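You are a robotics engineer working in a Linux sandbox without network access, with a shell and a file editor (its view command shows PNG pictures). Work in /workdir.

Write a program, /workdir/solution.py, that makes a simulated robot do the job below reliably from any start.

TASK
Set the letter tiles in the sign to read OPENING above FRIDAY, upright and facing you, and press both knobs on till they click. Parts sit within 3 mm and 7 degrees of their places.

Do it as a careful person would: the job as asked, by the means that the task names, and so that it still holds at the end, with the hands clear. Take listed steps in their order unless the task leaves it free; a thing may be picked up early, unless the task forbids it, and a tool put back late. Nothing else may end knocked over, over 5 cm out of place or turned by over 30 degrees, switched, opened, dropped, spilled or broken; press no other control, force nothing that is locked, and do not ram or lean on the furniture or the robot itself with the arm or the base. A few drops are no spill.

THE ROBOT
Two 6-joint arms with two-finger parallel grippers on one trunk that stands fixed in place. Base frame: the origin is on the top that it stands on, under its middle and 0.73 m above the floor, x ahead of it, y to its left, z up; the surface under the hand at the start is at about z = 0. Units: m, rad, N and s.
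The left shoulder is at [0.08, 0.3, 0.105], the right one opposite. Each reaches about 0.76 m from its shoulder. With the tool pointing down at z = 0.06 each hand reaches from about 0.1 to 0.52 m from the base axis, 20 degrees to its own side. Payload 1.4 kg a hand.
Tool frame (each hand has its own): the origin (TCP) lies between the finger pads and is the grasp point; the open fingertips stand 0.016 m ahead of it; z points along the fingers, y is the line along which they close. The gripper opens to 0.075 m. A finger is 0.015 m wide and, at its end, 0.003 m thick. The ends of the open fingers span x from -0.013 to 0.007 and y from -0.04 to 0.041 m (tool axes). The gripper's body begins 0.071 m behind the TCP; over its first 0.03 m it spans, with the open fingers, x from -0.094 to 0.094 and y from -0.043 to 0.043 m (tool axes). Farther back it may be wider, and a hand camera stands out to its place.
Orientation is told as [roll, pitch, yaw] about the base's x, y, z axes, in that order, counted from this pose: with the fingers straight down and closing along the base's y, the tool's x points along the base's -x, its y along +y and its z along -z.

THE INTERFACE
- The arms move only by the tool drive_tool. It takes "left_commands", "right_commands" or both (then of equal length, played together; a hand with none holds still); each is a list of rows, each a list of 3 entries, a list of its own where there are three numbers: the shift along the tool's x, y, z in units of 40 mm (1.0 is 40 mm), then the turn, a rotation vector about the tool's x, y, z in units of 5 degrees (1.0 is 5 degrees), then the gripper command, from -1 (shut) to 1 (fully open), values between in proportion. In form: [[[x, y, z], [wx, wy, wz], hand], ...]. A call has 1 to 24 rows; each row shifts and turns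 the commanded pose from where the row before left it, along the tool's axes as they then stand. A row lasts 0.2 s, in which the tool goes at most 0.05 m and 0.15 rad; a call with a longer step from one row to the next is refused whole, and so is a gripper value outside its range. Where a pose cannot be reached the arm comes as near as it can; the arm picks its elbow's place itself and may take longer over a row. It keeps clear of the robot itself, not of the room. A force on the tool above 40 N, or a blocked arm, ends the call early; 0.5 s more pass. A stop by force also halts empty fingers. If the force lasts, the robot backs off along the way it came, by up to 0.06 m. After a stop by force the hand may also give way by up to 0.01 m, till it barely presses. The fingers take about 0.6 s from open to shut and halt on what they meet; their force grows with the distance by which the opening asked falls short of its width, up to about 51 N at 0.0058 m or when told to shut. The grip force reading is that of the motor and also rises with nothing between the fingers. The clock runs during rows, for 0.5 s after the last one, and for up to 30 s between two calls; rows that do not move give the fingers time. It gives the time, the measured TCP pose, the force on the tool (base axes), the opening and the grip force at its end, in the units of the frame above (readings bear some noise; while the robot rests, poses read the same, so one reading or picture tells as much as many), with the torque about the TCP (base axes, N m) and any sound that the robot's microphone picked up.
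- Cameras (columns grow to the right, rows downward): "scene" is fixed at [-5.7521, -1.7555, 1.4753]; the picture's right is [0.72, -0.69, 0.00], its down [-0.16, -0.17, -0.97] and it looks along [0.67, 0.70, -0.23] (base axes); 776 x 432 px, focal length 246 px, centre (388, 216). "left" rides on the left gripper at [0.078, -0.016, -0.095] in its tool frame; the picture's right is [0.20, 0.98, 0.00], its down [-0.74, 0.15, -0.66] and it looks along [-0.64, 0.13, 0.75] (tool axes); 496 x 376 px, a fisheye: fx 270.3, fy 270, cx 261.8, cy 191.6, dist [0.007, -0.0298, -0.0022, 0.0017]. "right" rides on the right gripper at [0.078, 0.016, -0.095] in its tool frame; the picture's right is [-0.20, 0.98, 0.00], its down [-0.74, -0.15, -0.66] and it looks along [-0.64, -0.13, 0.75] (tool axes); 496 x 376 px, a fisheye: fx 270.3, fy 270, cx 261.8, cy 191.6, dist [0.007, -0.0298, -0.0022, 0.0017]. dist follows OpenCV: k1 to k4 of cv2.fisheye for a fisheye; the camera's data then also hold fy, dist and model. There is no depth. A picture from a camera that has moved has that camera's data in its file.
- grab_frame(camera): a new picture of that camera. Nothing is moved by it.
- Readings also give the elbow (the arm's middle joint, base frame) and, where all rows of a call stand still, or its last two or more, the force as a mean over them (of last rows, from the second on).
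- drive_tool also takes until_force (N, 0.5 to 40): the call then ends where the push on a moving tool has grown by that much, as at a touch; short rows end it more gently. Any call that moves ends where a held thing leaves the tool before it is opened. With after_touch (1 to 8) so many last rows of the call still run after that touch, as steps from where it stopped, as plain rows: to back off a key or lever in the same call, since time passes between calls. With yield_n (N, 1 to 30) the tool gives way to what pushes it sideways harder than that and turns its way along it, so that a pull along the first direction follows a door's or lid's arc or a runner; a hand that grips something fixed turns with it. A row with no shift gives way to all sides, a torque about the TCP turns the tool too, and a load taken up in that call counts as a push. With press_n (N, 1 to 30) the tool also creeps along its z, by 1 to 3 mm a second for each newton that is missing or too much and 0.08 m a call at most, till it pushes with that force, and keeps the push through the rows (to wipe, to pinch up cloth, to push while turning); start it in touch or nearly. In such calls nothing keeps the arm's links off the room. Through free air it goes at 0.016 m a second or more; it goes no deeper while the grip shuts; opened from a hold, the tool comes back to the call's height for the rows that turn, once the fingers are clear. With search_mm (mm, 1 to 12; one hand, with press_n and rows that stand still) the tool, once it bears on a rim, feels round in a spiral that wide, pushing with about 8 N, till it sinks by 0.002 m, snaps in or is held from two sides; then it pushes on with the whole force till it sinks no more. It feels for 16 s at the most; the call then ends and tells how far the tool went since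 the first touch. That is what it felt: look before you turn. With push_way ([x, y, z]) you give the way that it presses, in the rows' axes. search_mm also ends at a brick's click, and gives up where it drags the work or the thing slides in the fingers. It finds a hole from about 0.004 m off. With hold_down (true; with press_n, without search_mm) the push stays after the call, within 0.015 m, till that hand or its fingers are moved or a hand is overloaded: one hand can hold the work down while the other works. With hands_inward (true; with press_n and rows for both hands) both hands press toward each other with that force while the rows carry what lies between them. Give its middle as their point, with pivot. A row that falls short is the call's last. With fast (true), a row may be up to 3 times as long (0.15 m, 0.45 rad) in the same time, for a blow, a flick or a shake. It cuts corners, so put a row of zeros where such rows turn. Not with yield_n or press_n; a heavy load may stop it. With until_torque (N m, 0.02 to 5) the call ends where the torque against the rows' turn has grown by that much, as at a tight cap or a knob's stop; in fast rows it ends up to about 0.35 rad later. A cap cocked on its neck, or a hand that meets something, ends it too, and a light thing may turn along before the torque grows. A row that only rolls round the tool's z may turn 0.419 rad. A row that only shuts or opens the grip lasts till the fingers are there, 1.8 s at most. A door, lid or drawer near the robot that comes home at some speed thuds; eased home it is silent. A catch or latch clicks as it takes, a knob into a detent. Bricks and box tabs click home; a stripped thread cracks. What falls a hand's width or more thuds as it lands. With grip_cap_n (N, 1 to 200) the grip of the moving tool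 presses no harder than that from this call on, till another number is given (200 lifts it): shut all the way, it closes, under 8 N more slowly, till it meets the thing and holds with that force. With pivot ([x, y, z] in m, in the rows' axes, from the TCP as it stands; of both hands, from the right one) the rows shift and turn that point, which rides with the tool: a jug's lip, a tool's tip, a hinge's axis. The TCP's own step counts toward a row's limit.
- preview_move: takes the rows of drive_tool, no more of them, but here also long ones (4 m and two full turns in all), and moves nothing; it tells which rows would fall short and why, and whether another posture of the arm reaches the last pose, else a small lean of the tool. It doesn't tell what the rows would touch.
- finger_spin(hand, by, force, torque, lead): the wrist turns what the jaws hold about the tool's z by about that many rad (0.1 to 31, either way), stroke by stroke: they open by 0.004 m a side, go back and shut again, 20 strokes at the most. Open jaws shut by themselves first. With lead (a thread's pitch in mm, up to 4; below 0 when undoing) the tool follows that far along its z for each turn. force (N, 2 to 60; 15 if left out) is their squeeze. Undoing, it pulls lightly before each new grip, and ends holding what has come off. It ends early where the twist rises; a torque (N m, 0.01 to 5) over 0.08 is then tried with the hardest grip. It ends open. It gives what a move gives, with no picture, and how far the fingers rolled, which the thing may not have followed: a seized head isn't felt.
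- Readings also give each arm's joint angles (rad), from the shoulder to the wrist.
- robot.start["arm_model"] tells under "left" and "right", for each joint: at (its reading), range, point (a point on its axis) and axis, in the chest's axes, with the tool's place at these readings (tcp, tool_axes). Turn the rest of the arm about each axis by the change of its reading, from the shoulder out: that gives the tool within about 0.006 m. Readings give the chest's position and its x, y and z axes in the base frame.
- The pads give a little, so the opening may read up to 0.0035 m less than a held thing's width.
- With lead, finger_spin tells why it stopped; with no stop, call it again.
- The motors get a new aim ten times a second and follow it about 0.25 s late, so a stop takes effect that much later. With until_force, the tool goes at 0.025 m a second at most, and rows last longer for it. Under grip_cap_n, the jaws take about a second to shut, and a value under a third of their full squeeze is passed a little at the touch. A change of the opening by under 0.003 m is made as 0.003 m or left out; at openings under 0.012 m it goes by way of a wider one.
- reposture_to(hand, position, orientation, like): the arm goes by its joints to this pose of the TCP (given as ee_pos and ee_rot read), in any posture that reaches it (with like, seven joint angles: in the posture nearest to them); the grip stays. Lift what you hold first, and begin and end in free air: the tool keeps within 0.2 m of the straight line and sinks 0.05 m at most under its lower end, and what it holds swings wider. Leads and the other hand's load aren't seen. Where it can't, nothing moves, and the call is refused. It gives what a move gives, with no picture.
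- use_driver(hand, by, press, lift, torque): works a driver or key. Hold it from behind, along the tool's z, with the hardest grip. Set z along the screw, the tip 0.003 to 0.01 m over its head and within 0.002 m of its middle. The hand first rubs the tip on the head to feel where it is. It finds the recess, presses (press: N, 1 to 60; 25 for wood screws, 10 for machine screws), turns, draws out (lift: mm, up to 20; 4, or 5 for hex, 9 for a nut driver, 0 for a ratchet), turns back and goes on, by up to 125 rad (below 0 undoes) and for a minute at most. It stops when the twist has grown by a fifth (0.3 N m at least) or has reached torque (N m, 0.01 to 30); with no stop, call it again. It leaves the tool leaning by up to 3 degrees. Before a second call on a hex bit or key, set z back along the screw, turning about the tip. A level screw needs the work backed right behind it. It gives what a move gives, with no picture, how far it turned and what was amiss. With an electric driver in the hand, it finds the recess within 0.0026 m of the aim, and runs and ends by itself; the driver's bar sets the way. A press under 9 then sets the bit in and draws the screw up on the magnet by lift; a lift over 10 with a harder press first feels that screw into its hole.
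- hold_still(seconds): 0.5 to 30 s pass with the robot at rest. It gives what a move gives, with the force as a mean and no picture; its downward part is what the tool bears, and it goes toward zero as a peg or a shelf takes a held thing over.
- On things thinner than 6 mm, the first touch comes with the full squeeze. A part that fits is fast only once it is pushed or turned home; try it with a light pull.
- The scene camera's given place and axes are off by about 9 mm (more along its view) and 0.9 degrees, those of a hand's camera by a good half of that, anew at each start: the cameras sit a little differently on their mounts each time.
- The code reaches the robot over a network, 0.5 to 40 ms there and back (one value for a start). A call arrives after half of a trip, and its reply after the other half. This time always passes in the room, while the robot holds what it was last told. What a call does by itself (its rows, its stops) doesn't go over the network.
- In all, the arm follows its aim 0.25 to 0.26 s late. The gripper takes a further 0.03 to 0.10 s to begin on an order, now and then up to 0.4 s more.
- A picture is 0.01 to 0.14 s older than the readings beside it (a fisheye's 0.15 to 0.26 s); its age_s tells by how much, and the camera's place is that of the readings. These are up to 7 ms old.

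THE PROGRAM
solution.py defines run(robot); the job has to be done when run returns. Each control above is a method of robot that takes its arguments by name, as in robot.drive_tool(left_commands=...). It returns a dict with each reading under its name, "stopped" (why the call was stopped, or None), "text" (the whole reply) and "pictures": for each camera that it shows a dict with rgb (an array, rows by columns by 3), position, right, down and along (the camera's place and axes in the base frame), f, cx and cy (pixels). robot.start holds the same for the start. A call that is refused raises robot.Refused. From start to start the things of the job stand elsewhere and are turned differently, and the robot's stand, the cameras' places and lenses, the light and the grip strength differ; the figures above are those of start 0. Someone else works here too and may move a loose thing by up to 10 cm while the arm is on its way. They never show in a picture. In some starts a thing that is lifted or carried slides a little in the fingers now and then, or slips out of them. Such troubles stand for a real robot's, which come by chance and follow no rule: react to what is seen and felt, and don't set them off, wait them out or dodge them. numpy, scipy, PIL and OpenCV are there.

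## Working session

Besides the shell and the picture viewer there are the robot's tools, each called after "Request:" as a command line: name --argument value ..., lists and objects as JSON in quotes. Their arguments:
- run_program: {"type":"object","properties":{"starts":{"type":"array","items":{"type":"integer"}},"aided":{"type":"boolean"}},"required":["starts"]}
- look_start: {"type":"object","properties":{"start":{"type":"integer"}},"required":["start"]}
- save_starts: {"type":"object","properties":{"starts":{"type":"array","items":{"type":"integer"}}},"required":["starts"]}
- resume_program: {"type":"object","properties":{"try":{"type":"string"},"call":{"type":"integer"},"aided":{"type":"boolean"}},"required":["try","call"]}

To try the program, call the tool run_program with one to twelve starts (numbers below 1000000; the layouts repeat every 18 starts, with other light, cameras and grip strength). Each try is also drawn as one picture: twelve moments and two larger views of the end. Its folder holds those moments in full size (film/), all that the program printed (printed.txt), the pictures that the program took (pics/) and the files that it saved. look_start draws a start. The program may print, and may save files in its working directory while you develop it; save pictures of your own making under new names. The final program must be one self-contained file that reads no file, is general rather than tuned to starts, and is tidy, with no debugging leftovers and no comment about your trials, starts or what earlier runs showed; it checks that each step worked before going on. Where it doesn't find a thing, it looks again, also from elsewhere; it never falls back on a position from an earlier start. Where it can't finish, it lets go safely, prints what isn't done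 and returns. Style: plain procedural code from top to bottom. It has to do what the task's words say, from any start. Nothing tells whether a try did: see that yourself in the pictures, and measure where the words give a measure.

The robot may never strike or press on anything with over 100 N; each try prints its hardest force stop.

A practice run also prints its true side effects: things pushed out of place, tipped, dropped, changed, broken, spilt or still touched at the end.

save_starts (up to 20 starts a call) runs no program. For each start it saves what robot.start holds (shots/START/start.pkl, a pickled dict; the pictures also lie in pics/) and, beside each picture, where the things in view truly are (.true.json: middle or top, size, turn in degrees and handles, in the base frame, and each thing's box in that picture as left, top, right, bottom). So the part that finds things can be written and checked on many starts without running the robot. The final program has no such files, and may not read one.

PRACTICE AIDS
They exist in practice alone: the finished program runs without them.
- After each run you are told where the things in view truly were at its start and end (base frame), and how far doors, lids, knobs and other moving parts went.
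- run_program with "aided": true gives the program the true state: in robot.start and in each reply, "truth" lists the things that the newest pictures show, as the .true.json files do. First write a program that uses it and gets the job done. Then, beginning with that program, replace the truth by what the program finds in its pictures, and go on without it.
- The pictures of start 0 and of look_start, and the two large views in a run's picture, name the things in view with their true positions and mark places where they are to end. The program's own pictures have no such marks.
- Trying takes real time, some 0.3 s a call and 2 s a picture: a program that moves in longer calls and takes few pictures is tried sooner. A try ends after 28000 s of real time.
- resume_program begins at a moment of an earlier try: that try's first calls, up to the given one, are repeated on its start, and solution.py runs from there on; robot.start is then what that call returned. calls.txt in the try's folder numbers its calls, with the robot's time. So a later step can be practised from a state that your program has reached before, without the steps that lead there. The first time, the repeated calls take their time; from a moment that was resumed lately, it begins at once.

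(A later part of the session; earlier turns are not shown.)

```bash
cd /workdir; cat src/p9_tiles.py src/pz_run.py
```

```text
# ---------------------------------------------------------------- carrying tiles

GRIP_SLACK = np.array([3 * DEG, 3 * DEG, 3 * DEG, 2 * MM, 1 * MM, 1.5 * MM])
SLOT_SLACK = np.array([1.3 * DEG, 2 * DEG, 1.2 * DEG, 0.5 * MM, 1.3 * MM, 1.3 * MM])

# A tile enters its slot with one corner first. The ways that are tried in turn: which corner (1 is the handier one),
# the tilt in degrees, and in millimetres how far from the slot's end the corner enters and how far off its middle line.
ENTRIES = [(1, 6, 4.5, 0), (1, 8, 7, 0), (1, 6, 4.5, 0.9), (1, 6, 4.5, -0.9), (-1, 6, 4.5, 0), (1, 10, 4, 0), (-1, 8, 7, 0)]


def lose(part):
    part.pose = tool_now(part.where) @ part.pose
    part.where = "lost"


def rise_heights(first, last):
    return np.linspace(first, last, 2 + int(abs(last - first) / 0.018))


def look_at(hand, name):
    """Look, and make sure that a fixture is seen; one that isn't may have been pushed."""
    pic = look(hand)
    if not sees(pic, name):
        loosen(name, 5)
        pic = look(hand)
    if not sees(pic, name):
        W.doubted.add(name)
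        raise Trouble(f"the {name} fixture is not seen where it was")
    return pic


def loosen(name, doubt=1):
    """A holder that was touched may have shifted a little."""
    at = FIXTURE_AT[name]
    W.cov[at, at] += (doubt * np.diag([1 * MM, 1 * MM, 0.4 * DEG])) ** 2 * (0.1 if name == "sign" else 1)


def clamped(pose):
    """A tile's pose in the tool, laid flat between the fingers."""
    normal = pose[:3, 0]
    R = rot(np.cross(normal, (0, math.copysign(1, normal[1]), 0))) @ pose[:3, :3]
    return frame(R, pose[:3, 3] * (1, 0, 1))


def grip_tile(hand, tile, grip):
    """Grip a tile in its slot by its faces."""
    def grip_poses(heights):
        S = seat_pose(seat) @ shift(carry(tile.pose, (0, 0, 0.05))[0] * 0.5, tile.pose[1, 3], 0)
        poses = seat_column(hand, S, face_grip(*grip), heights)
        if not poses:
            raise Trouble(f"the {hand} arm does not reach {tile.name}")
        return poses

    def offset(height):
        return carry(inv(seat_pose(seat)), tool_now(hand)[:3, 3]) - carry(inv(seat_pose(seat)), grip_poses([height])[0][:3, 3])

    seat = tile.seat
    park(OTHER[hand])
    W.grip[hand] = PICK_OPENING
    travel(hand, joints_or_trouble(hand, grip_poses(rise_heights(0, 0.045))[-1]))
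    sight_seated(look_at(hand, seat.fixture), tile)
    note("pick", hand, tile.name, offset(0.045) / MM)
    if abs(offset(0.045)[0]) > 6 * MM:
        follow(hand, grip_poses([0.04]))
        sight_seated(look_at(hand, seat.fixture), tile)
    follow(hand, grip_poses(rise_heights(0, 0.032))[::-1], free=False)
    sight_seated(look(hand), tile)
    if offset(0)[2] > 12 * MM:
        raise Trouble(f"the fingers do not pass down over {tile.name}")
    for _ in range(3):
        note("pick", hand, tile.name, offset(0) / MM)
        if (np.abs(offset(0)) < np.array([2, 3.5, 3]) * MM).all():
            break
        nudge(hand, np.eye(4), grip_poses([0])[0], GRIP_SLACK)
    set_grip(hand, SHUT)
    if not 5 * MM < W.opening[hand] < 12 * MM:
        set_grip(hand, PICK_OPENING)
        W.doubted.add(seat.fixture)
        raise Trouble(f"{tile.name} is not gripped")
    tile.pose = tile.gripped = clamped(inv(tool_now(hand)) @ seat_pose(seat) @ shift(0, tile.pose[1, 3], 0) @ aslant(tile.slant))
    tile.where = hand
    look(hand)
    loosen(seat.fixture)


def slot_poses(hand, tile, seat, heights, aside=0.0, tilt=0.0, across=0.0):
    """The tool's poses for holding a tile at some heights over the floor of a slot."""
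    poses = seat_column(hand, seat_pose(seat) @ frame(rx(tilt), (across, aside, 0)), inv(tile.pose), heights)
    if not poses:
        raise Trouble(f"the {hand} arm does not reach slot {seat.name}")
    return poses


def slot_offset(hand, tile, seat):
    """How the tile in the hand is turned and shifted from its place in a slot."""
    return log6(inv(seat_pose(seat)) @ tool_now(hand) @ tile.pose)


def handier_corner(hand, tile, seat):
    """Whether a tile had better enter with its left (1) or its right (-1) corner first; its top leans that way."""
    def cost(side):
        S = seat_pose(seat) @ frame(rx(-side * 6 * DEG), (0, -side * 3 * MM, 0))
        poses = seat_column(hand, S, inv(tile.pose), [seat.wall + 0.006])
        if not poses:
            return math.inf
        beside = any(side * (other.seat.place[1] - seat.place[1]) > 0 for other in neighbours(seat))
        clear = gap(obstacles(hand), poses[0], hand_balls(hand, TILE_THICK))
        return 5 * beside + tilt_between(poses[0], S @ inv(tile.pose)) / DEG + max(0, 5 - clear / MM) + 0.5 * side * tile.pose[0, 1]
    return min((1, -1), key=cost)


def enter_slot(hand, tile, seat, rim, side, tilt, inside, across):
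    """Dip one corner of the tile into the slot, slide it to the slot's end and go down. Tells whether the aim was true."""
    def pose(corner_height, aside, tilt):
        height = rim + corner_height + TILE_WIDE / 2 * math.sin(tilt)
        return slot_poses(hand, tile, seat, [height], side * aside, -side * tilt, across)[0]

    def miss():
        off = log6(inv(pose(3.5 * MM, 1.2 * MM - inside, tilt) @ tile.pose) @ tool_now(hand) @ tile.pose)
        return np.array([abs(off[3]) + abs(off[2]) * TILE_WIDE / 2, abs(off[4]), abs(off[5]), abs(off[0])])

    for _ in range(4):
        note("  hover", miss() / (MM, MM, MM, DEG), slot_offset(hand, tile, seat) / ([DEG] * 3 + [MM] * 3))
        if (miss() < (1.1 * MM, 2 * MM, 3 * MM, 2 * DEG)).all():
            break
        nudge(hand, tile.pose, pose(3.5 * MM, 1.2 * MM - inside, tilt) @ tile.pose, SLOT_SLACK)
    dip = correction(hand, tile.pose, pose(-4.5 * MM, 1.2 * MM - inside, tilt) @ tile.pose, SLOT_SLACK)
    slide = [joints_or_trouble(hand, T) for T in (pose(-5.5 * MM, 4 * MM, tilt), pose(-9 * MM, 2.5 * MM, tilt / 2))]
    move(hand, [dip] + slide, 0.006, False)
    off = slot_offset(hand, tile, seat)
    note("  entered", off[3:] / MM, off[:3] / DEG, W.reply[hand + "_wrist_force"])
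    return abs(off[3] - across) + abs(off[2]) * TILE_WIDE / 2 < 1.1 * MM


def push_home(hand, tile, seat):
    """Set a tile that is in its slot upright, and push it down to the floor."""
    for depth in (1 * MM, 4 * MM):
        off = slot_offset(hand, tile, seat)
        if off[5] > 2.5 * MM or abs(off[0]) > 3 * DEG:
            nudge(hand, tile.pose, slot_poses(hand, tile, seat, [-depth])[0] @ tile.pose, SLOT_SLACK, False)
            note("  pushed", slot_offset(hand, tile, seat) / ([DEG] * 3 + [MM] * 3), W.reply[hand + "_wrist_force"])


def leave_tile(hand, tile, seat):
    """Let go of a tile in its slot, rise from it and see how it stands."""
    grip = inv(tile.pose)
    tile.where, tile.seat, tile.pose, tile.slant, tile.wedged = "seated", seat, np.eye(4), 0.0, False
    set_grip(hand, PICK_OPENING - 2 * MM, 2)
    loosen(seat.fixture)
    follow(hand, seat_column(hand, seat_pose(seat), grip, rise_heights(0.012, 0.045)))
    seen = sight_seated(look(hand), tile, 2)
    if seen.good < 0.6 or tile.pose[2, 3] > 4 * MM:
        W.doubted.add(seat.fixture)


def seat_tile(hand, tile, seat):
    """Set the tile in the hand down in a slot, and let go."""
    def height():
        return slot_offset(hand, tile, seat)[5]

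    beside = [np.sign(seat.place[1] - other.seat.place[1]) for other in neighbours(seat)]
    aside = 3 * MM * sum(beside)
    travel(hand, joints_or_trouble(hand, slot_poses(hand, tile, seat, rise_heights(0, 0.088), aside)[-1]))
    look_at(hand, seat.fixture)
    note("seat", hand, tile.name, seat.name, slot_offset(hand, tile, seat) / ([DEG] * 3 + [MM] * 3))
    if beside and height() > TILE_TALL - 4 * MM:
        for wander in (0, 3 * MM, -3 * MM):
            if height() < TILE_TALL + 3 * MM or abs(slot_offset(hand, tile, seat)[4] - aside - wander) > 3 * MM:
                follow(hand, slot_poses(hand, tile, seat, [0.073], aside + wander))
            follow(hand, slot_poses(hand, tile, seat, [0.055], aside + wander), free=False)
            if height() < TILE_TALL - 5 * MM:
                break
            look_at(hand, seat.fixture)
        else:
            raise Trouble(f"{tile.name} does not pass its neighbours")
    handy, higher, tried = handier_corner(hand, tile, seat), 0.0, 0
    path = slot_poses(hand, tile, seat, rise_heights(seat.wall + 0.016, max(seat.wall + 0.017, height() - 0.012)), aside / 2)[::-1]
    for _ in range(12):
        corner, tilt, inside, across = ENTRIES[int(tried) % len(ENTRIES)] * np.array([handy, DEG, MM, MM])
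        rim = seat.wall + higher
        follow(hand, path + slot_poses(hand, tile, seat, [rim + 0.007], corner * (1.2 * MM - inside), -corner * tilt, across))
        look_at(hand, seat.fixture)
        path = []
        tried += 1 if enter_slot(hand, tile, seat, rim, corner, tilt, inside, across) else 0.5
        if height() < rim - 2.5 * MM:
            push_home(hand, tile, seat)
        look(hand)
        if height() < higher + 0.42 * seat.wall:
            break
        higher = max(higher, min(height() - seat.wall - 2.5 * MM, 8 * MM))
        note("  blocked", height() / MM, higher / MM)
        path = slot_poses(hand, tile, seat, [rim + 0.004], slot_offset(hand, tile, seat)[4])
    else:
        raise Trouble(f"{tile.name} does not go into slot {seat.name}")
    leave_tile(hand, tile, seat)


def spare_seats(hand, tile):
    """Free slots that the hand can set its tile in as it now holds it: the tile's own first, then those of the holders."""
    ranked, room, balls = [], obstacles(hand), hand_balls(hand, PICK_OPENING)
    for seat in W.seats:
        S = seat_pose(seat)
        poses = seat_column(hand, S, inv(tile.pose), [0, seat.wall + 0.008, 0.045, 0.078])
        if not occupant(seat) and len(poses) == 4:
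            clear = min(arm_gap(room, hand, joints_for(hand, T), balls) for T in poses)
            lean = tilt_between(poses[1], S @ inv(tile.pose)) / DEG
            if clear > 2 * MM and lean < 9:
                ranked.append((0.1 * lean + 0.3 * len(neighbours(seat)) + (seat.fixture == "sign") + 2 * W.misses.count(seat.name), seat))
    return [seat for _, seat in sorted(ranked, key=lambda trial: trial[0])]


def carry_tile(tile, seat):
    """Carry a tile from its slot to another; if it doesn't go in there, set it in any other slot."""
    _, hand, grip = best_hop(tile.seat, seat)
    print(f"{tile.name}: from {tile.seat.name} to {seat.name} with the {hand} hand")
    keys = [(hand, place.name, grip) for place in (tile.seat, seat)]
    try:
        grip_tile(hand, tile, grip)
        follow(hand, slot_poses(hand, tile, tile.seat, rise_heights(0.012, 0.09)))
    except Trouble as trouble:
        recover(hand, trouble, keys[0])
    for failures in range(5):
        if tile.where != hand:
            return
        try:
            seat_tile(hand, tile, seat)
        except Trouble as trouble:
            recover(hand, trouble, None if failures else keys[1])
            W.misses.append(seat.name)
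            if tile.where == hand and (failures or "reach" in str(trouble) or "go into" in str(trouble)):
                seat = (spare_seats(hand, tile) + [seat])[0]


def straighten(tile):
    """Grip a tile that is wedged in its slot, ease it up a little and push it home."""
    _, hand, grip = best_hop(tile.seat, tile.seat)
    print(f"{tile.name}: straight in {tile.seat.name} with the {hand} hand")
    grip_tile(hand, tile, grip)
    follow(hand, slot_poses(hand, tile, tile.seat, [0.004]), 0.005, False)
    push_home(hand, tile, tile.seat)
    leave_tile(hand, tile, tile.seat)


def recover(hand, trouble, key=None):
    """Get clear after a step that failed, and make the way in which it was tried less likely to be chosen again."""
    print(f"{trouble}; trying anew")
    if key:
        W.costs[key] += 0.5
        W.costs = {key: cost for key, cost in W.costs.items() if len(key) != 2}
    try:
        withdraw(hand)
    except Trouble as further:
        print(further)
    if held(hand):
        look(hand)


def note(*a):
    pass


# ---------------------------------------------------------------- the job

def attempt(step, *arguments):
    """Do a step; if it fails, say why and get the hands clear. Tells whether it worked."""
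    try:
        step(*arguments)
        return True
    except Trouble as trouble:
        print(f"{trouble}; trying anew")
    for hand in SIDE:
        try:
            withdraw(hand)
        except Trouble as trouble:
            print(trouble)
    return False


def begin(robot):
    vars(W).clear()
    W.robot, W.q, W.opening, W.mount, W.costs = robot, {}, {}, {}, {}
    W.parts, W.found, W.doubted, W.adrift, W.misses, W.clicks, W.leaning = [], set(), set(), set(SIDE), [], 0, False
    take_reply(robot.start)
    W.command = {hand: W.q[hand].copy() for hand in SIDE}
    W.grip = {hand: 0.075 for hand in SIDE}
    W.wrist_stop = {hand: math.inf for hand in SIDE}
    W.trail = {hand: TRAIL.copy() for hand in SIDE}
    W.trail_cov = {hand: np.array([np.diag(row ** 2) for row in TRAIL_SPREAD]) for hand in SIDE}
    W.tiles, W.knobs = [], [Record(name=f"the {count} knob", shape=KNOB, where="lost", pose=shift(0, 0, 9), failed=[], clicked=False)
                            for count in ("first", "second")]
    reset_filter()
    make_seats()


def take_stock():
    """Find the fixtures, read the tiles in the holders and find the knobs."""
    rise_from_start()
    pics = survey()
    W.tiles = [Record(name="a spare tile", shape=TILE, where="seated", seat=seat, pose=np.eye(4), slant=0.0, wedged=False,
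                      eased=0, letter=None, votes=0, views=0) for seat in W.seats if seat.fixture != "sign"]
    W.parts = W.tiles + W.knobs
    for knob in W.knobs:
        sight_loose(pics, knob, math.inf)
    for hand in SIDE:
        attempt(inspect, hand)
    give_letters()
    note("letters", "".join(tile.letter or "-" for tile in W.tiles), np.array([np.max(tile.votes / (tile.views + 1e-6)) for tile in W.tiles]))
    for knob in W.knobs:
        if knob.where == "lost":
            attempt(search, knob, pics)


def clear_sign():
    """A knob on or beside the sign would be hard to take once the tiles stand there: move it away first."""
    for knob in W.knobs * 5:
        free_hands()
        if knob.where == "lost" and knob.pose[2, 3] < 1:
            attempt(search, knob)
        if knob.where == "loose" and gap_to_sign(knob.pose[:3, 3]) < 0.045:
            cost, *way = best_shift(knob, 0.06)
            if cost < math.inf:
                attempt(shift_knob, knob, *way)


def free_hands():
    """Put down what a hand still holds after a step that failed: a tile in a free slot, else on the table."""
    for hand in list(SIDE) * 2:
        part = held(hand)
        for seat in spare_seats(hand, part)[:2] if part and part.shape is TILE else []:
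            if held(hand):
                attempt(seat_tile, hand, part, seat)
        if held(hand):
            attempt(lay_aside, hand, part)
    if any(map(held, SIDE)):
        raise Trouble("a hand finds no place for what it holds")


def set_tiles():
    """Carry the tiles to their slots, look the sign over, and straighten those that are wedged."""
    checked = False
    for _ in range(50):
        free_hands()
        for name in sorted(W.doubted):
            attempt(inspect, name)
        tile, seat = next_hop()
        wedged = [tile for tile in W.tiles if is_done(tile) and tile.wedged and tile.eased < 3]
        if tile:
            carry_tile(tile, seat)
        elif wedged:
            wedged[0].eased += 1
            attempt(straighten, wedged[0])
        elif checked:
            return
        checked = not (tile or wedged) and attempt(inspect, "sign")


def set_knobs():
    W.costs = {key: cost for key, cost in W.costs.items() if len(key) != 4}
    for _ in range(24):
        free_hands()
        waiting = [knob for knob in W.knobs if not knob.clicked]
        if waiting:
            attempt(advance_knob, min(waiting, key=lambda knob: best_mounting(knob, knob.pose)[0] if knob.where == "loose" else -1))


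def run(robot):
    begin(robot)
    try:
        take_stock()
        clear_sign()
        set_tiles()
        set_knobs()
        set_tiles()
    except Trouble as trouble:
        print(trouble)
    for hand in SIDE:
        attempt(park, hand)
    undone = [f"slot {seat.name} lacks its {seat.letter}" for seat in W.seats[:13] if not (occupant(seat) and is_done(occupant(seat)))]
    undone += [f"{tile.name} is wedged" for tile in W.tiles if is_done(tile) and tile.wedged]
    undone += [f"{knob.name} is not pressed on" for knob in W.knobs if not knob.clicked]
    print("Not done: " + "; ".join(undone) if undone else "The sign is set and both knobs have clicked.")
```

```bash
cd /workdir; cat src/p9k_knobs.py
```

```text
# ---------------------------------------------------------------- planning the knobs' ways

MOUNT_OPENING = 33 * MM


def finger_tips(opening):
    return np.array([(x, k * (opening / MM / 2 + 2.6), 16) for x in (-5.5, 5.9) for k in (-1, 1)]) * MM


def level_grip(point, height, heading, pitch, lean, opening):
    """The tool's pose for gripping a thing about a point at some height over the table, as deep as the table lets it."""
    R = rz(heading) @ rx(lean * DEG) @ ry(-pitch * DEG) @ DOWN
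    drop = -(finger_tips(opening) + (2 * MM, 0, -16 * MM)) @ R[2]
    depth = min(11 * MM, (height - 1 * MM - drop.max()) / -R[2, 2])
    return frame(R, point) @ shift(2 * MM, 0, depth - 16 * MM), depth


def standing(pose):
    return pose[2, 2] > 0.7


def knob_grip(pose, grip):
    """A grip is (quarter turns from the knob's axis, pitch, lean, play): even quarters take the ball, odd ones both ends.

    Gives the tool's pose, the opening, and how far the fingers reach past the knob's middle.
    """
    quarter, pitch, lean, play = grip
    along = pose[:3, 0] if standing(pose) else pose[:3, 2]
    by_ends = round(quarter) % 2 and not standing(pose)
    opening = 2 * BALL_RADIUS + 12.5 * MM * by_ends + play * MM
    T, depth = level_grip(carry(pose, (0, 0, -6 * MM * by_ends)), BALL_RADIUS + 12 * MM * standing(pose),
                          math.atan2(along[1], along[0]) + quarter * math.pi / 2, pitch, lean, opening)
    return T, opening, depth


def over(hand, T, heights, slack=1 * DEG):
    """Tool poses straight above T."""
    poses = column(hand, T, T[:3, 3], T[:3, 1], heights, slack)
    if not poses:
        raise Trouble(f"the {hand} arm does not reach")
    return poses


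def hold_cost(hand, room, T, balls):
    """How awkward it is to bring the tool down to this pose; inf if it can't be done."""
    if spare(hand, joints_for(hand, T)) < 4 * DEG:
        return math.inf
    poses = column(hand, T, T[:3, 3], T[:3, 1], [0.004, 0.018, 0.034, 0.05])
    if len(poses) < 4 or tilt_between(T, poses[1]) > 5 * DEG:
        return math.inf
    joints = [joints_for(hand, pose) for pose in poses]
    clear = min(arm_gap(room, hand, q, balls) + 0.2 * (pose[2, 3] - T[2, 3]) for q, pose in zip(joints, poses))
    body = min(arm_gap(room, hand, q, balls[balls[:, 2] < -0.06]) for q in joints[:2])
    radius, palm = norm((T[:3, 3] - foot(hand))[:2]), carry(T, (-0.015, 0, -0.075))
    if clear < -4 * MM or body < 2 * MM:
        return math.inf
    return (0.08 * max(0, 5.5 - clear / MM) ** 2 + 0.04 * max(0, 12 - body / MM) + 0.03 * max(0, 12 - spare(hand, joints[0]) / DEG)
            + 0.01 * tilt_between(T, poses[-1]) / DEG + 6 * max(0, radius - 0.42) + 30 * max(0, 0.16 - radius)
            + 60 * max(0, 0.124 - palm[0]) * (abs(palm[1]) < 0.25))


def post_hold(hand, post, grip):
    """The best turn for a knob on this post when the tool is at this pose in the knob's frame: cost and turn."""
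    room, balls = obstacles(hand, [part for part in W.parts if part.where == "loose"]), hand_balls(hand, MOUNT_OPENING)
    trials = []
    for yaw in np.arange(36) * 10 * DEG:
        T = seat_pose(post) @ frame(rz(yaw), (0, 0, 0.002)) @ grip
        q = joints_for(hand, T)
        if spare(hand, q) > 5 * DEG and spare(hand, joints_for(hand, shift(0, 0, 0.04) @ T)) > 3 * DEG:
            body, tips = arm_gap(room, hand, q, balls[balls[:, 2] < -0.02]), gap(room, T, balls)
            cost = 0.06 * max(0, 15 - body / MM) + 0.08 * max(0, 4 - tips / MM) + 0.03 * max(0, 15 - spare(hand, q) / DEG)
            cost += 0.15 * abs(q[5]) + 0.15 * abs(q[4] - math.pi / 2) + 3 * max(0, norm((T[:3, 3] - foot(hand))[:2]) - 0.45)
            trials.append((cost if body > 5 * MM and tips > -3 * MM else math.inf, frame(rz(yaw))))
    return min(trials, key=lambda trial: trial[0], default=(math.inf, None))


def knob_picks(knob, pose, grips):
    """The ways to pick up a knob at this pose, the best first, as (cost, hand, grip)."""
    picks, things = [], world_things(0.04, [knob])
    for hand in SIDE:
        room = obstacles(hand, [knob])
        for grip in grips:
            quarter, pitch, lean, play = grip
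            T, opening, depth = knob_grip(pose, grip)
            cost = hold_cost(hand, room, T, hand_balls(hand, opening)) if depth > 4.5 * MM else math.inf
            if cost < math.inf:
                cost += 0.02 * abs(lean) + 0.02 * max(0, pitch) + 0.05 * (14 - play) + 0.1 * max(0, 8 - depth / MM)
                cost += 0.3 * (round(quarter) % 2) + abs(quarter - round(quarter))
                cost += sum(norm(place - pose[:3, 3]) < 0.02 and tried[:3] == (hand, quarter, pitch) for place, tried in knob.failed)
                seen = [view_quality(hand, shift(0, 0, rise) @ T, carry(pose, KNOB_BALLS[:, :3]), UP, things) > 0 for rise in (0.024, 0.06)]
                picks.append((cost + 2 - 1.5 * seen[0].mean() - 0.5 * seen[1].mean(), hand, grip))
    return sorted(picks, key=lambda pick: pick[0])


def free_posts():
    return [post for post in W.posts if not occupant(post)]


def post_cost(hand, post, pose, grip):
    key = (hand, post.name, grip, standing(pose))
    if key not in W.costs:
        W.costs[key] = post_hold(hand, post, inv(pose) @ knob_grip(pose, grip)[0])[0]
    return W.costs[key]


def best_mounting(knob, pose):
    """The cheapest way from this pose straight onto a post, turning the knob upright on the way: cost, hand, grip, post."""
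    grips = [(0, -36, lean, 14) for lean in (0, -10, 10)]
    if standing(pose):
        grips = [(quarter / 2, pitch, 0, 14) for quarter in range(8) for pitch in (0, 20)]
    return min(((cost + post_cost(hand, post, pose, grip), hand, grip, post)
                for cost, hand, grip in knob_picks(knob, pose, grips)[:6] for post in free_posts()),
               key=lambda trial: trial[0], default=(math.inf, None, None, None))


def free_spots(part):
    """Places on the table, well apart, with room around them and within easy reach."""
    radius = np.hypot(TABLE_POINTS[:, 0] - 0.06, np.abs(TABLE_POINTS[:, 1]) - 0.3)
    clear = clearance(as_room(table_blocks([part])), TABLE_POINTS)
    usable = (on_table(TABLE_POINTS) > 0.8) & (TABLE_POINTS[:, 0] > 0.14) & (radius > 0.16) & (radius < 0.43) & (clear > 0.035)
    spots = []
    for k in np.argsort(0.3 * np.abs(radius - 0.23) - np.minimum(clear, 0.1)):
        if usable[k] and all(norm(TABLE_POINTS[k] - spot) > 0.055 for spot in spots):
            spots.append(TABLE_POINTS[k])
    return spots[:30]


def onward_cost(knob, pose):
    """What it takes to get a knob from this pose onto a post, at once or after one more shift."""
    lying = resting_poses(KNOB, pose[:3, 3])[0]
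    hands = [hand for hand in SIDE if any(post_cost(hand, post, lying, (0, -36, 0, 14)) < 1.5 for post in free_posts())]
    away = min(norm(pose[:3, 3] - foot(hand)) for hand in hands or SIDE)
    return min(best_mounting(knob, pose)[0], 2.5 + 10 * max(0, away - 0.38))


def best_shift(knob, least_gap=0.0):
    """The cheapest way to lay a knob down elsewhere so that it can go on a post from there: cost, hand, grip, new pose."""
    grips = [(quarter, pitch, lean, play) for quarter in (0, 0.8, 1, 1.2, 2, 2.8, 3, 3.2) for pitch in (0, -18, 18, -36, 36)
             for lean in (0, -10, 10, -20, 20) for play in (14, 7)]
    picks = knob_picks(knob, knob.pose, grips)
    picks = [pick for hand in SIDE for pick in [pick for pick in picks if pick[1] == hand][:6]]
    stances = [pose for spot in free_spots(knob) if picks and gap_to_sign(spot) > least_gap
               for pose in resting_poses(KNOB, spot) if standing(pose) == standing(knob.pose)]
    onward = [onward_cost(knob, pose) for pose in stances]
    best, rooms = (math.inf, None, None, None), {hand: obstacles(hand, [knob]) for hand in SIDE}
    for k in np.argsort(onward):
        for cost, hand, grip in picks:
            if cost + onward[k] < best[0]:
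                T, opening, _ = knob_grip(stances[k], grip)
                cost += onward[k] + hold_cost(hand, rooms[hand], T, hand_balls(hand, opening + 0.004))
                best = min(best, (cost, hand, grip, stances[k]), key=lambda trial: trial[0])
    return best


def gap_to_sign(point):
    return clearance(as_room(fixture_blocks("sign")), point[None])[0]


# ---------------------------------------------------------------- carrying knobs

KNOB_SLACK = np.array([3 * DEG, 3 * DEG, 2 * DEG, 2 * MM, 1 * MM, 1 * MM])
PEG_SLACK = np.array([2 * DEG, 2 * DEG, 10 * DEG, 0.6 * MM, 0.6 * MM, 1.5 * MM])
PEG = 12 * MM


def touch_down(hand, T):
    """Lower the tool to about pose T, till it or its load rests on something. Tells whether it does."""
    for depth in np.array([1, 5, 9]) * MM:
        follow(hand, over(hand, T, [-depth], 0), 0.005, False)
        note("  down", depth / MM, (tool_now(hand)[2, 3] - T[2, 3]) / MM, W.reply[hand + "_wrist_force"])
        if W.reply[hand + "_wrist_force"][2] > 4 or tool_now(hand)[2, 3] - T[2, 3] + depth > 5 * MM:
            return True
    return False


def pick_knob(hand, knob, grip):
    """Take a loose knob, looking at it again on the way down."""
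    def grip_poses(heights):
        return over(hand, knob_grip(knob.pose, grip)[0], heights)

    def offset(height):
        return log6(inv(grip_poses([height])[0]) @ tool_now(hand))

    def check(radius, needed=True):
        before = knob.pose
        if not sight_loose([look(hand)], knob, 0.16 if needed else 0.03):
            quality = view_quality(hand, tool_now(hand), carry(before, KNOB_BALLS[:, :3]), UP, world_things(opening, [knob]))
            if not needed or quality.min() == 0:
                return
            knob.where = "lost"
            raise Trouble(f"{knob.name} is not where it was")
        if standing(knob.pose):
            knob.pose[:3, :3] = before[:3, :3] if standing(before) else np.eye(3)
        if norm(knob.pose[:3, 3] - before[:3, 3]) > radius or knob.pose[:3, 2] @ before[:3, 2] < math.cos(15 * DEG):
            raise Trouble(f"{knob.name} lies otherwise than thought")

    park(OTHER[hand])
    W.grip[hand] = opening = knob_grip(knob.pose, grip)[1]
    knob.failed.append((knob.pose[:3, 3], (hand,) + grip))
    travel(hand, joints_or_trouble(hand, grip_poses(rise_heights(0, 0.06))[-1]))
    check(0.015)
    follow(hand, grip_poses(rise_heights(0.026, 0.045))[::-1])
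    check(0.008)
    if abs(offset(0.026)[4]) > (grip[3] / 2 - 3) * MM:
        nudge(hand, np.eye(4), grip_poses([0.026])[0], KNOB_SLACK)
    follow(hand, grip_poses([0.006, 0.015])[::-1], 0.008, False)
    if W.reply[hand + "_wrist_force"][2] > 4 or touch_down(hand, grip_poses([0])[0]):
        learn_height(hand, finger_tips(opening), floor_at(knob.pose[:3, 3]))
    check(0.015, False)
    for _ in range(3):
        note("pick knob", offset(0) / ([DEG] * 3 + [MM] * 3))
        if (np.abs(offset(0)) < 1.7 * KNOB_SLACK).all() or offset(0)[5] < -9 * MM:
            break
        nudge(hand, np.eye(4), grip_poses([0])[0], KNOB_SLACK, False)
    if offset(0)[5] > -6 * MM:
        set_grip(hand, SHUT)
    note("gripped", W.opening[hand] / MM)
    if abs(W.opening[hand] + 1 * MM - opening + grip[3] * MM) > 3.5 * MM:
        set_grip(hand, opening)
        raise Trouble(f"{knob.name} is not gripped")
    knob.failed.pop()
    knob.pose = inv(tool_now(hand)) @ knob.pose
    knob.pose[1, 3] = 0 if abs(knob.pose[1, 2]) < 0.7 else math.copysign(6 * MM, knob.pose[1, 2])
    knob.gripped, knob.where = knob.pose, hand
    follow(hand, over(hand, tool_now(hand), rise_heights(0.012, 0.06), 0))
    look(hand)
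    knob.gripped = knob.pose


def lay_down(hand, part, T):
    """Put what the hand holds down on the table, with the tool about at pose T."""
    def height(tool):
        return carry(tool @ part.pose, np.concatenate([piece.points for piece in part.shape]))[:, 2].min()

    travel(hand, joints_or_trouble(hand, over(hand, T, rise_heights(0, 0.05), 0)[-1]))
    look(hand)
    T = shift(0, 0, -height(T)) @ T
    follow(hand, over(hand, T, rise_heights(0.008, 0.035), 0)[::-1])
    touch_down(hand, T)
    ease(hand)
    part.pose, part.where = tool_now(hand) @ part.pose, "loose"
    set_grip(hand, W.opening[hand] + 12 * MM)
    follow(hand, over(hand, tool_now(hand), rise_heights(0.012, 0.06), 0))
    if not sight_loose([look(hand)], part):
        part.where = "lost"


def lay_aside(hand, part):
    """Put what the hand holds down at any free place that it reaches."""
    room, balls = obstacles(hand), hand_balls(hand, W.opening[hand] + 12 * MM)
    stances = [pose @ inv(part.pose) for spot in free_spots(part) for pose in resting_poses(part.shape, spot)]
    stances += [tool_pose(spot + 0.02 * UP, heading) for spot in free_spots(part) for heading in np.arange(-90, 91, 45) * DEG]
    costs = [hold_cost(hand, room, T, balls) + 2 * (k >= len(stances) - 5 * len(free_spots(part))) for k, T in enumerate(stances)]
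    if min(costs, default=math.inf) == math.inf:
        raise Trouble(f"there is no place for {part.name}")
    lay_down(hand, part, stances[np.argmin(costs)])


def sight_mounted(pic, knob):
    """Whether the picture shows a knob on its post."""
    M = inv(pic.camera) @ seat_pose(knob.seat)
    seen = fit(pic, KNOB, M, spread(1.5, np.array([1.5, 1.5, 3])), scenery(pic, [knob]), 8)
    note("mounted", log6(inv(M) @ seen.M)[3:] / MM, seen.good, seen.count, seen.support, overlap(pic, knob, seen.M))
    return seen.good > 0.45 or overlap(pic, knob, seen.M) > 0.6


def mount_knob(hand, knob, post):
    """Slip the knob in the hand over the peg of a post, and let go."""
    def goal(height, aside):
        return seat_pose(post) @ shift(*aside, height) @ turn

    def offset():
        return carry(inv(seat_pose(post)) @ tool_now(hand) @ knob.pose, (0, 0, -COLLAR_END)) + COLLAR_END * UP

    def aim(height, aside, free=True):
        nudge(hand, knob.pose @ shift(0, 0, -COLLAR_END), goal(height, aside) @ shift(0, 0, -COLLAR_END), PEG_SLACK, free)
        note("  aimed", height / MM, offset() / MM, W.reply[hand + "_wrist_force"])

    cost, turn = post_hold(hand, post, inv(knob.pose))
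    if cost == math.inf:
        raise Trouble(f"the {hand} arm does not reach {post.name}")
    travel(hand, joints_or_trouble(hand, goal(0.04, (0, 0)) @ inv(knob.pose)))
    look_at(hand, "sign")
    note("above", offset() / MM)
    ahead = unit(((turn @ inv(knob.pose))[:2, 2]))
    for along, across in ((0, 0), (0, 0), (2.5, 0), (-2.5, 0), (0, 2), (0, -2), (4.5, 0), (-4.5, 0)):
        aside = (along * ahead + across * ahead[::-1] * (-1, 1)) * MM
        aim(PEG + 12 * MM, aside)
        if norm(offset()[:2] - aside) > 5 * MM:
            aim(PEG + 10 * MM, aside)
        look_at(hand, "sign")
        note("near", offset() / MM)
        for _ in range(4):
            if norm(offset()[:2] - aside) < 1.2 * MM and offset()[2] < PEG + 6 * MM:
                break
            aim(PEG + 4 * MM, aside)
        aim(PEG - 7 * MM, aside, False)
        aim(0, aside, False)
        look(hand)
        note("down", offset() / MM)
        if offset()[2] < PEG / 2 and norm(offset()[:2]) < 7 * MM:
            break
    else:
        raise Trouble(f"{knob.name} does not go onto {post.name}")
    knob.where, knob.seat, knob.pose = "seated", post, np.eye(4)
    set_grip(hand, MOUNT_OPENING)
    follow(hand, over(hand, tool_now(hand), [0.012, 0.025, 0.04], 0))


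def press_knob(knob):
    """Press a knob home with the tips of the nearly shut fingers, till it clicks."""
    def press_pose(heading, pitch, height):
        return tool_pose(seat_pose(knob.seat)[:3, 3] + height * UP, heading, pitch) @ shift(0, 0, -0.029)

    trials = []
    for hand in SIDE:
        room, balls = obstacles(hand, [knob]), hand_balls(hand, 0.008)
        radial = math.atan2(*(seat_pose(knob.seat)[:3, 3] - foot(hand))[1::-1])
        for aside, pitch in itertools.product(np.arange(-60, 61, 30) * DEG, np.arange(5, 36, 5) * DEG):
            joints = [joints_for(hand, press_pose(radial + aside, pitch, height)) for height in (0, 0.025)]
            if min(spare(hand, q) for q in joints) > 3 * DEG and arm_gap(room, hand, joints[0], balls) > 8 * MM:
                trials.append((abs(pitch - 7 * DEG) + 0.1 * abs(aside), hand, (radial + aside, pitch)))
    if not trials:
        raise Trouble(f"neither arm reaches {knob.seat.name}")
    _, hand, way = min(trials)
    park(OTHER[hand])
    W.grip[hand] = 0.008
    travel(hand, joints_or_trouble(hand, press_pose(*way, 0.025)))
    for force in (24, 30):
        if not sight_mounted(look_at(hand, "sign"), knob):
            knob.pose, knob.where = seat_pose(knob.seat), "lost"
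            raise Trouble(f"{knob.name} is not on {knob.seat.name}")
        for _ in range(4):
            nudge(hand, np.eye(4), press_pose(*way, 0.007), GRIP_SLACK * (1, 1, 3, 0.5, 1, 1))
            if norm((inv(press_pose(*way, 0.007)) @ tool_now(hand))[:3, 3] * (1, 1, 0.5)) < 2 * MM:
                break
        nudge(hand, np.eye(4), press_pose(*way, -0.002), GRIP_SLACK * (1, 1, 3, 0.5, 1, 1), False)
        note("tips", (inv(press_pose(*way, 0)) @ tool_now(hand))[:3, 3] / MM, W.reply[hand + "_wrist_force"], np.array(way) / DEG)
        play({hand: [W.command[hand]] * 12}, press_n=force)
        note("pressed", (inv(press_pose(*way, 0)) @ tool_now(hand))[:3, 3] / MM, W.reply[hand + "_wrist_force"])
        knob.clicked = W.clicks > sum(other.clicked for other in W.knobs)
        W.command[hand] = W.q[hand].copy()
        follow(hand, over(hand, tool_now(hand), [0.015, 0.03, 0.045], 0), free=False)
        W.adrift.add(hand)
        resync(hand)
        follow(hand, [press_pose(*way, height) for height in (0.012, 0.03)])
        if knob.clicked:
            return
    raise Trouble(f"{knob.name} does not click")


def shift_knob(knob, hand, grip, pose):
    print(f"{knob.name}: to a better place with the {hand} hand")
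    note(str(grip), pose[:3, 3] / MM)
    pick_knob(hand, knob, grip)
    lay_down(hand, knob, knob_grip(pose, grip)[0])


def advance_knob(knob):
    """Do the next thing that a knob needs: find it, shift it, put it on a post or press it."""
    if knob.where == "lost":
        search(knob)
    elif knob.where == "seated":
        press_knob(knob)
    else:
        cost, hand, grip, post = best_mounting(knob, knob.pose)
        shifting = best_shift(knob) if cost > 1 else (math.inf,)
        note("costs", cost, shifting[0])
        if shifting[0] + 0.6 < cost:
            shift_knob(knob, *shifting[1:])
        elif cost < math.inf:
            print(f"{knob.name}: to {post.name} with the {hand} hand")
            pick_knob(hand, knob, grip)
            mount_knob(hand, knob, post)
        else:
            knob.where = "lost"
            raise Trouble(f"there is no way to take {knob.name}")
```

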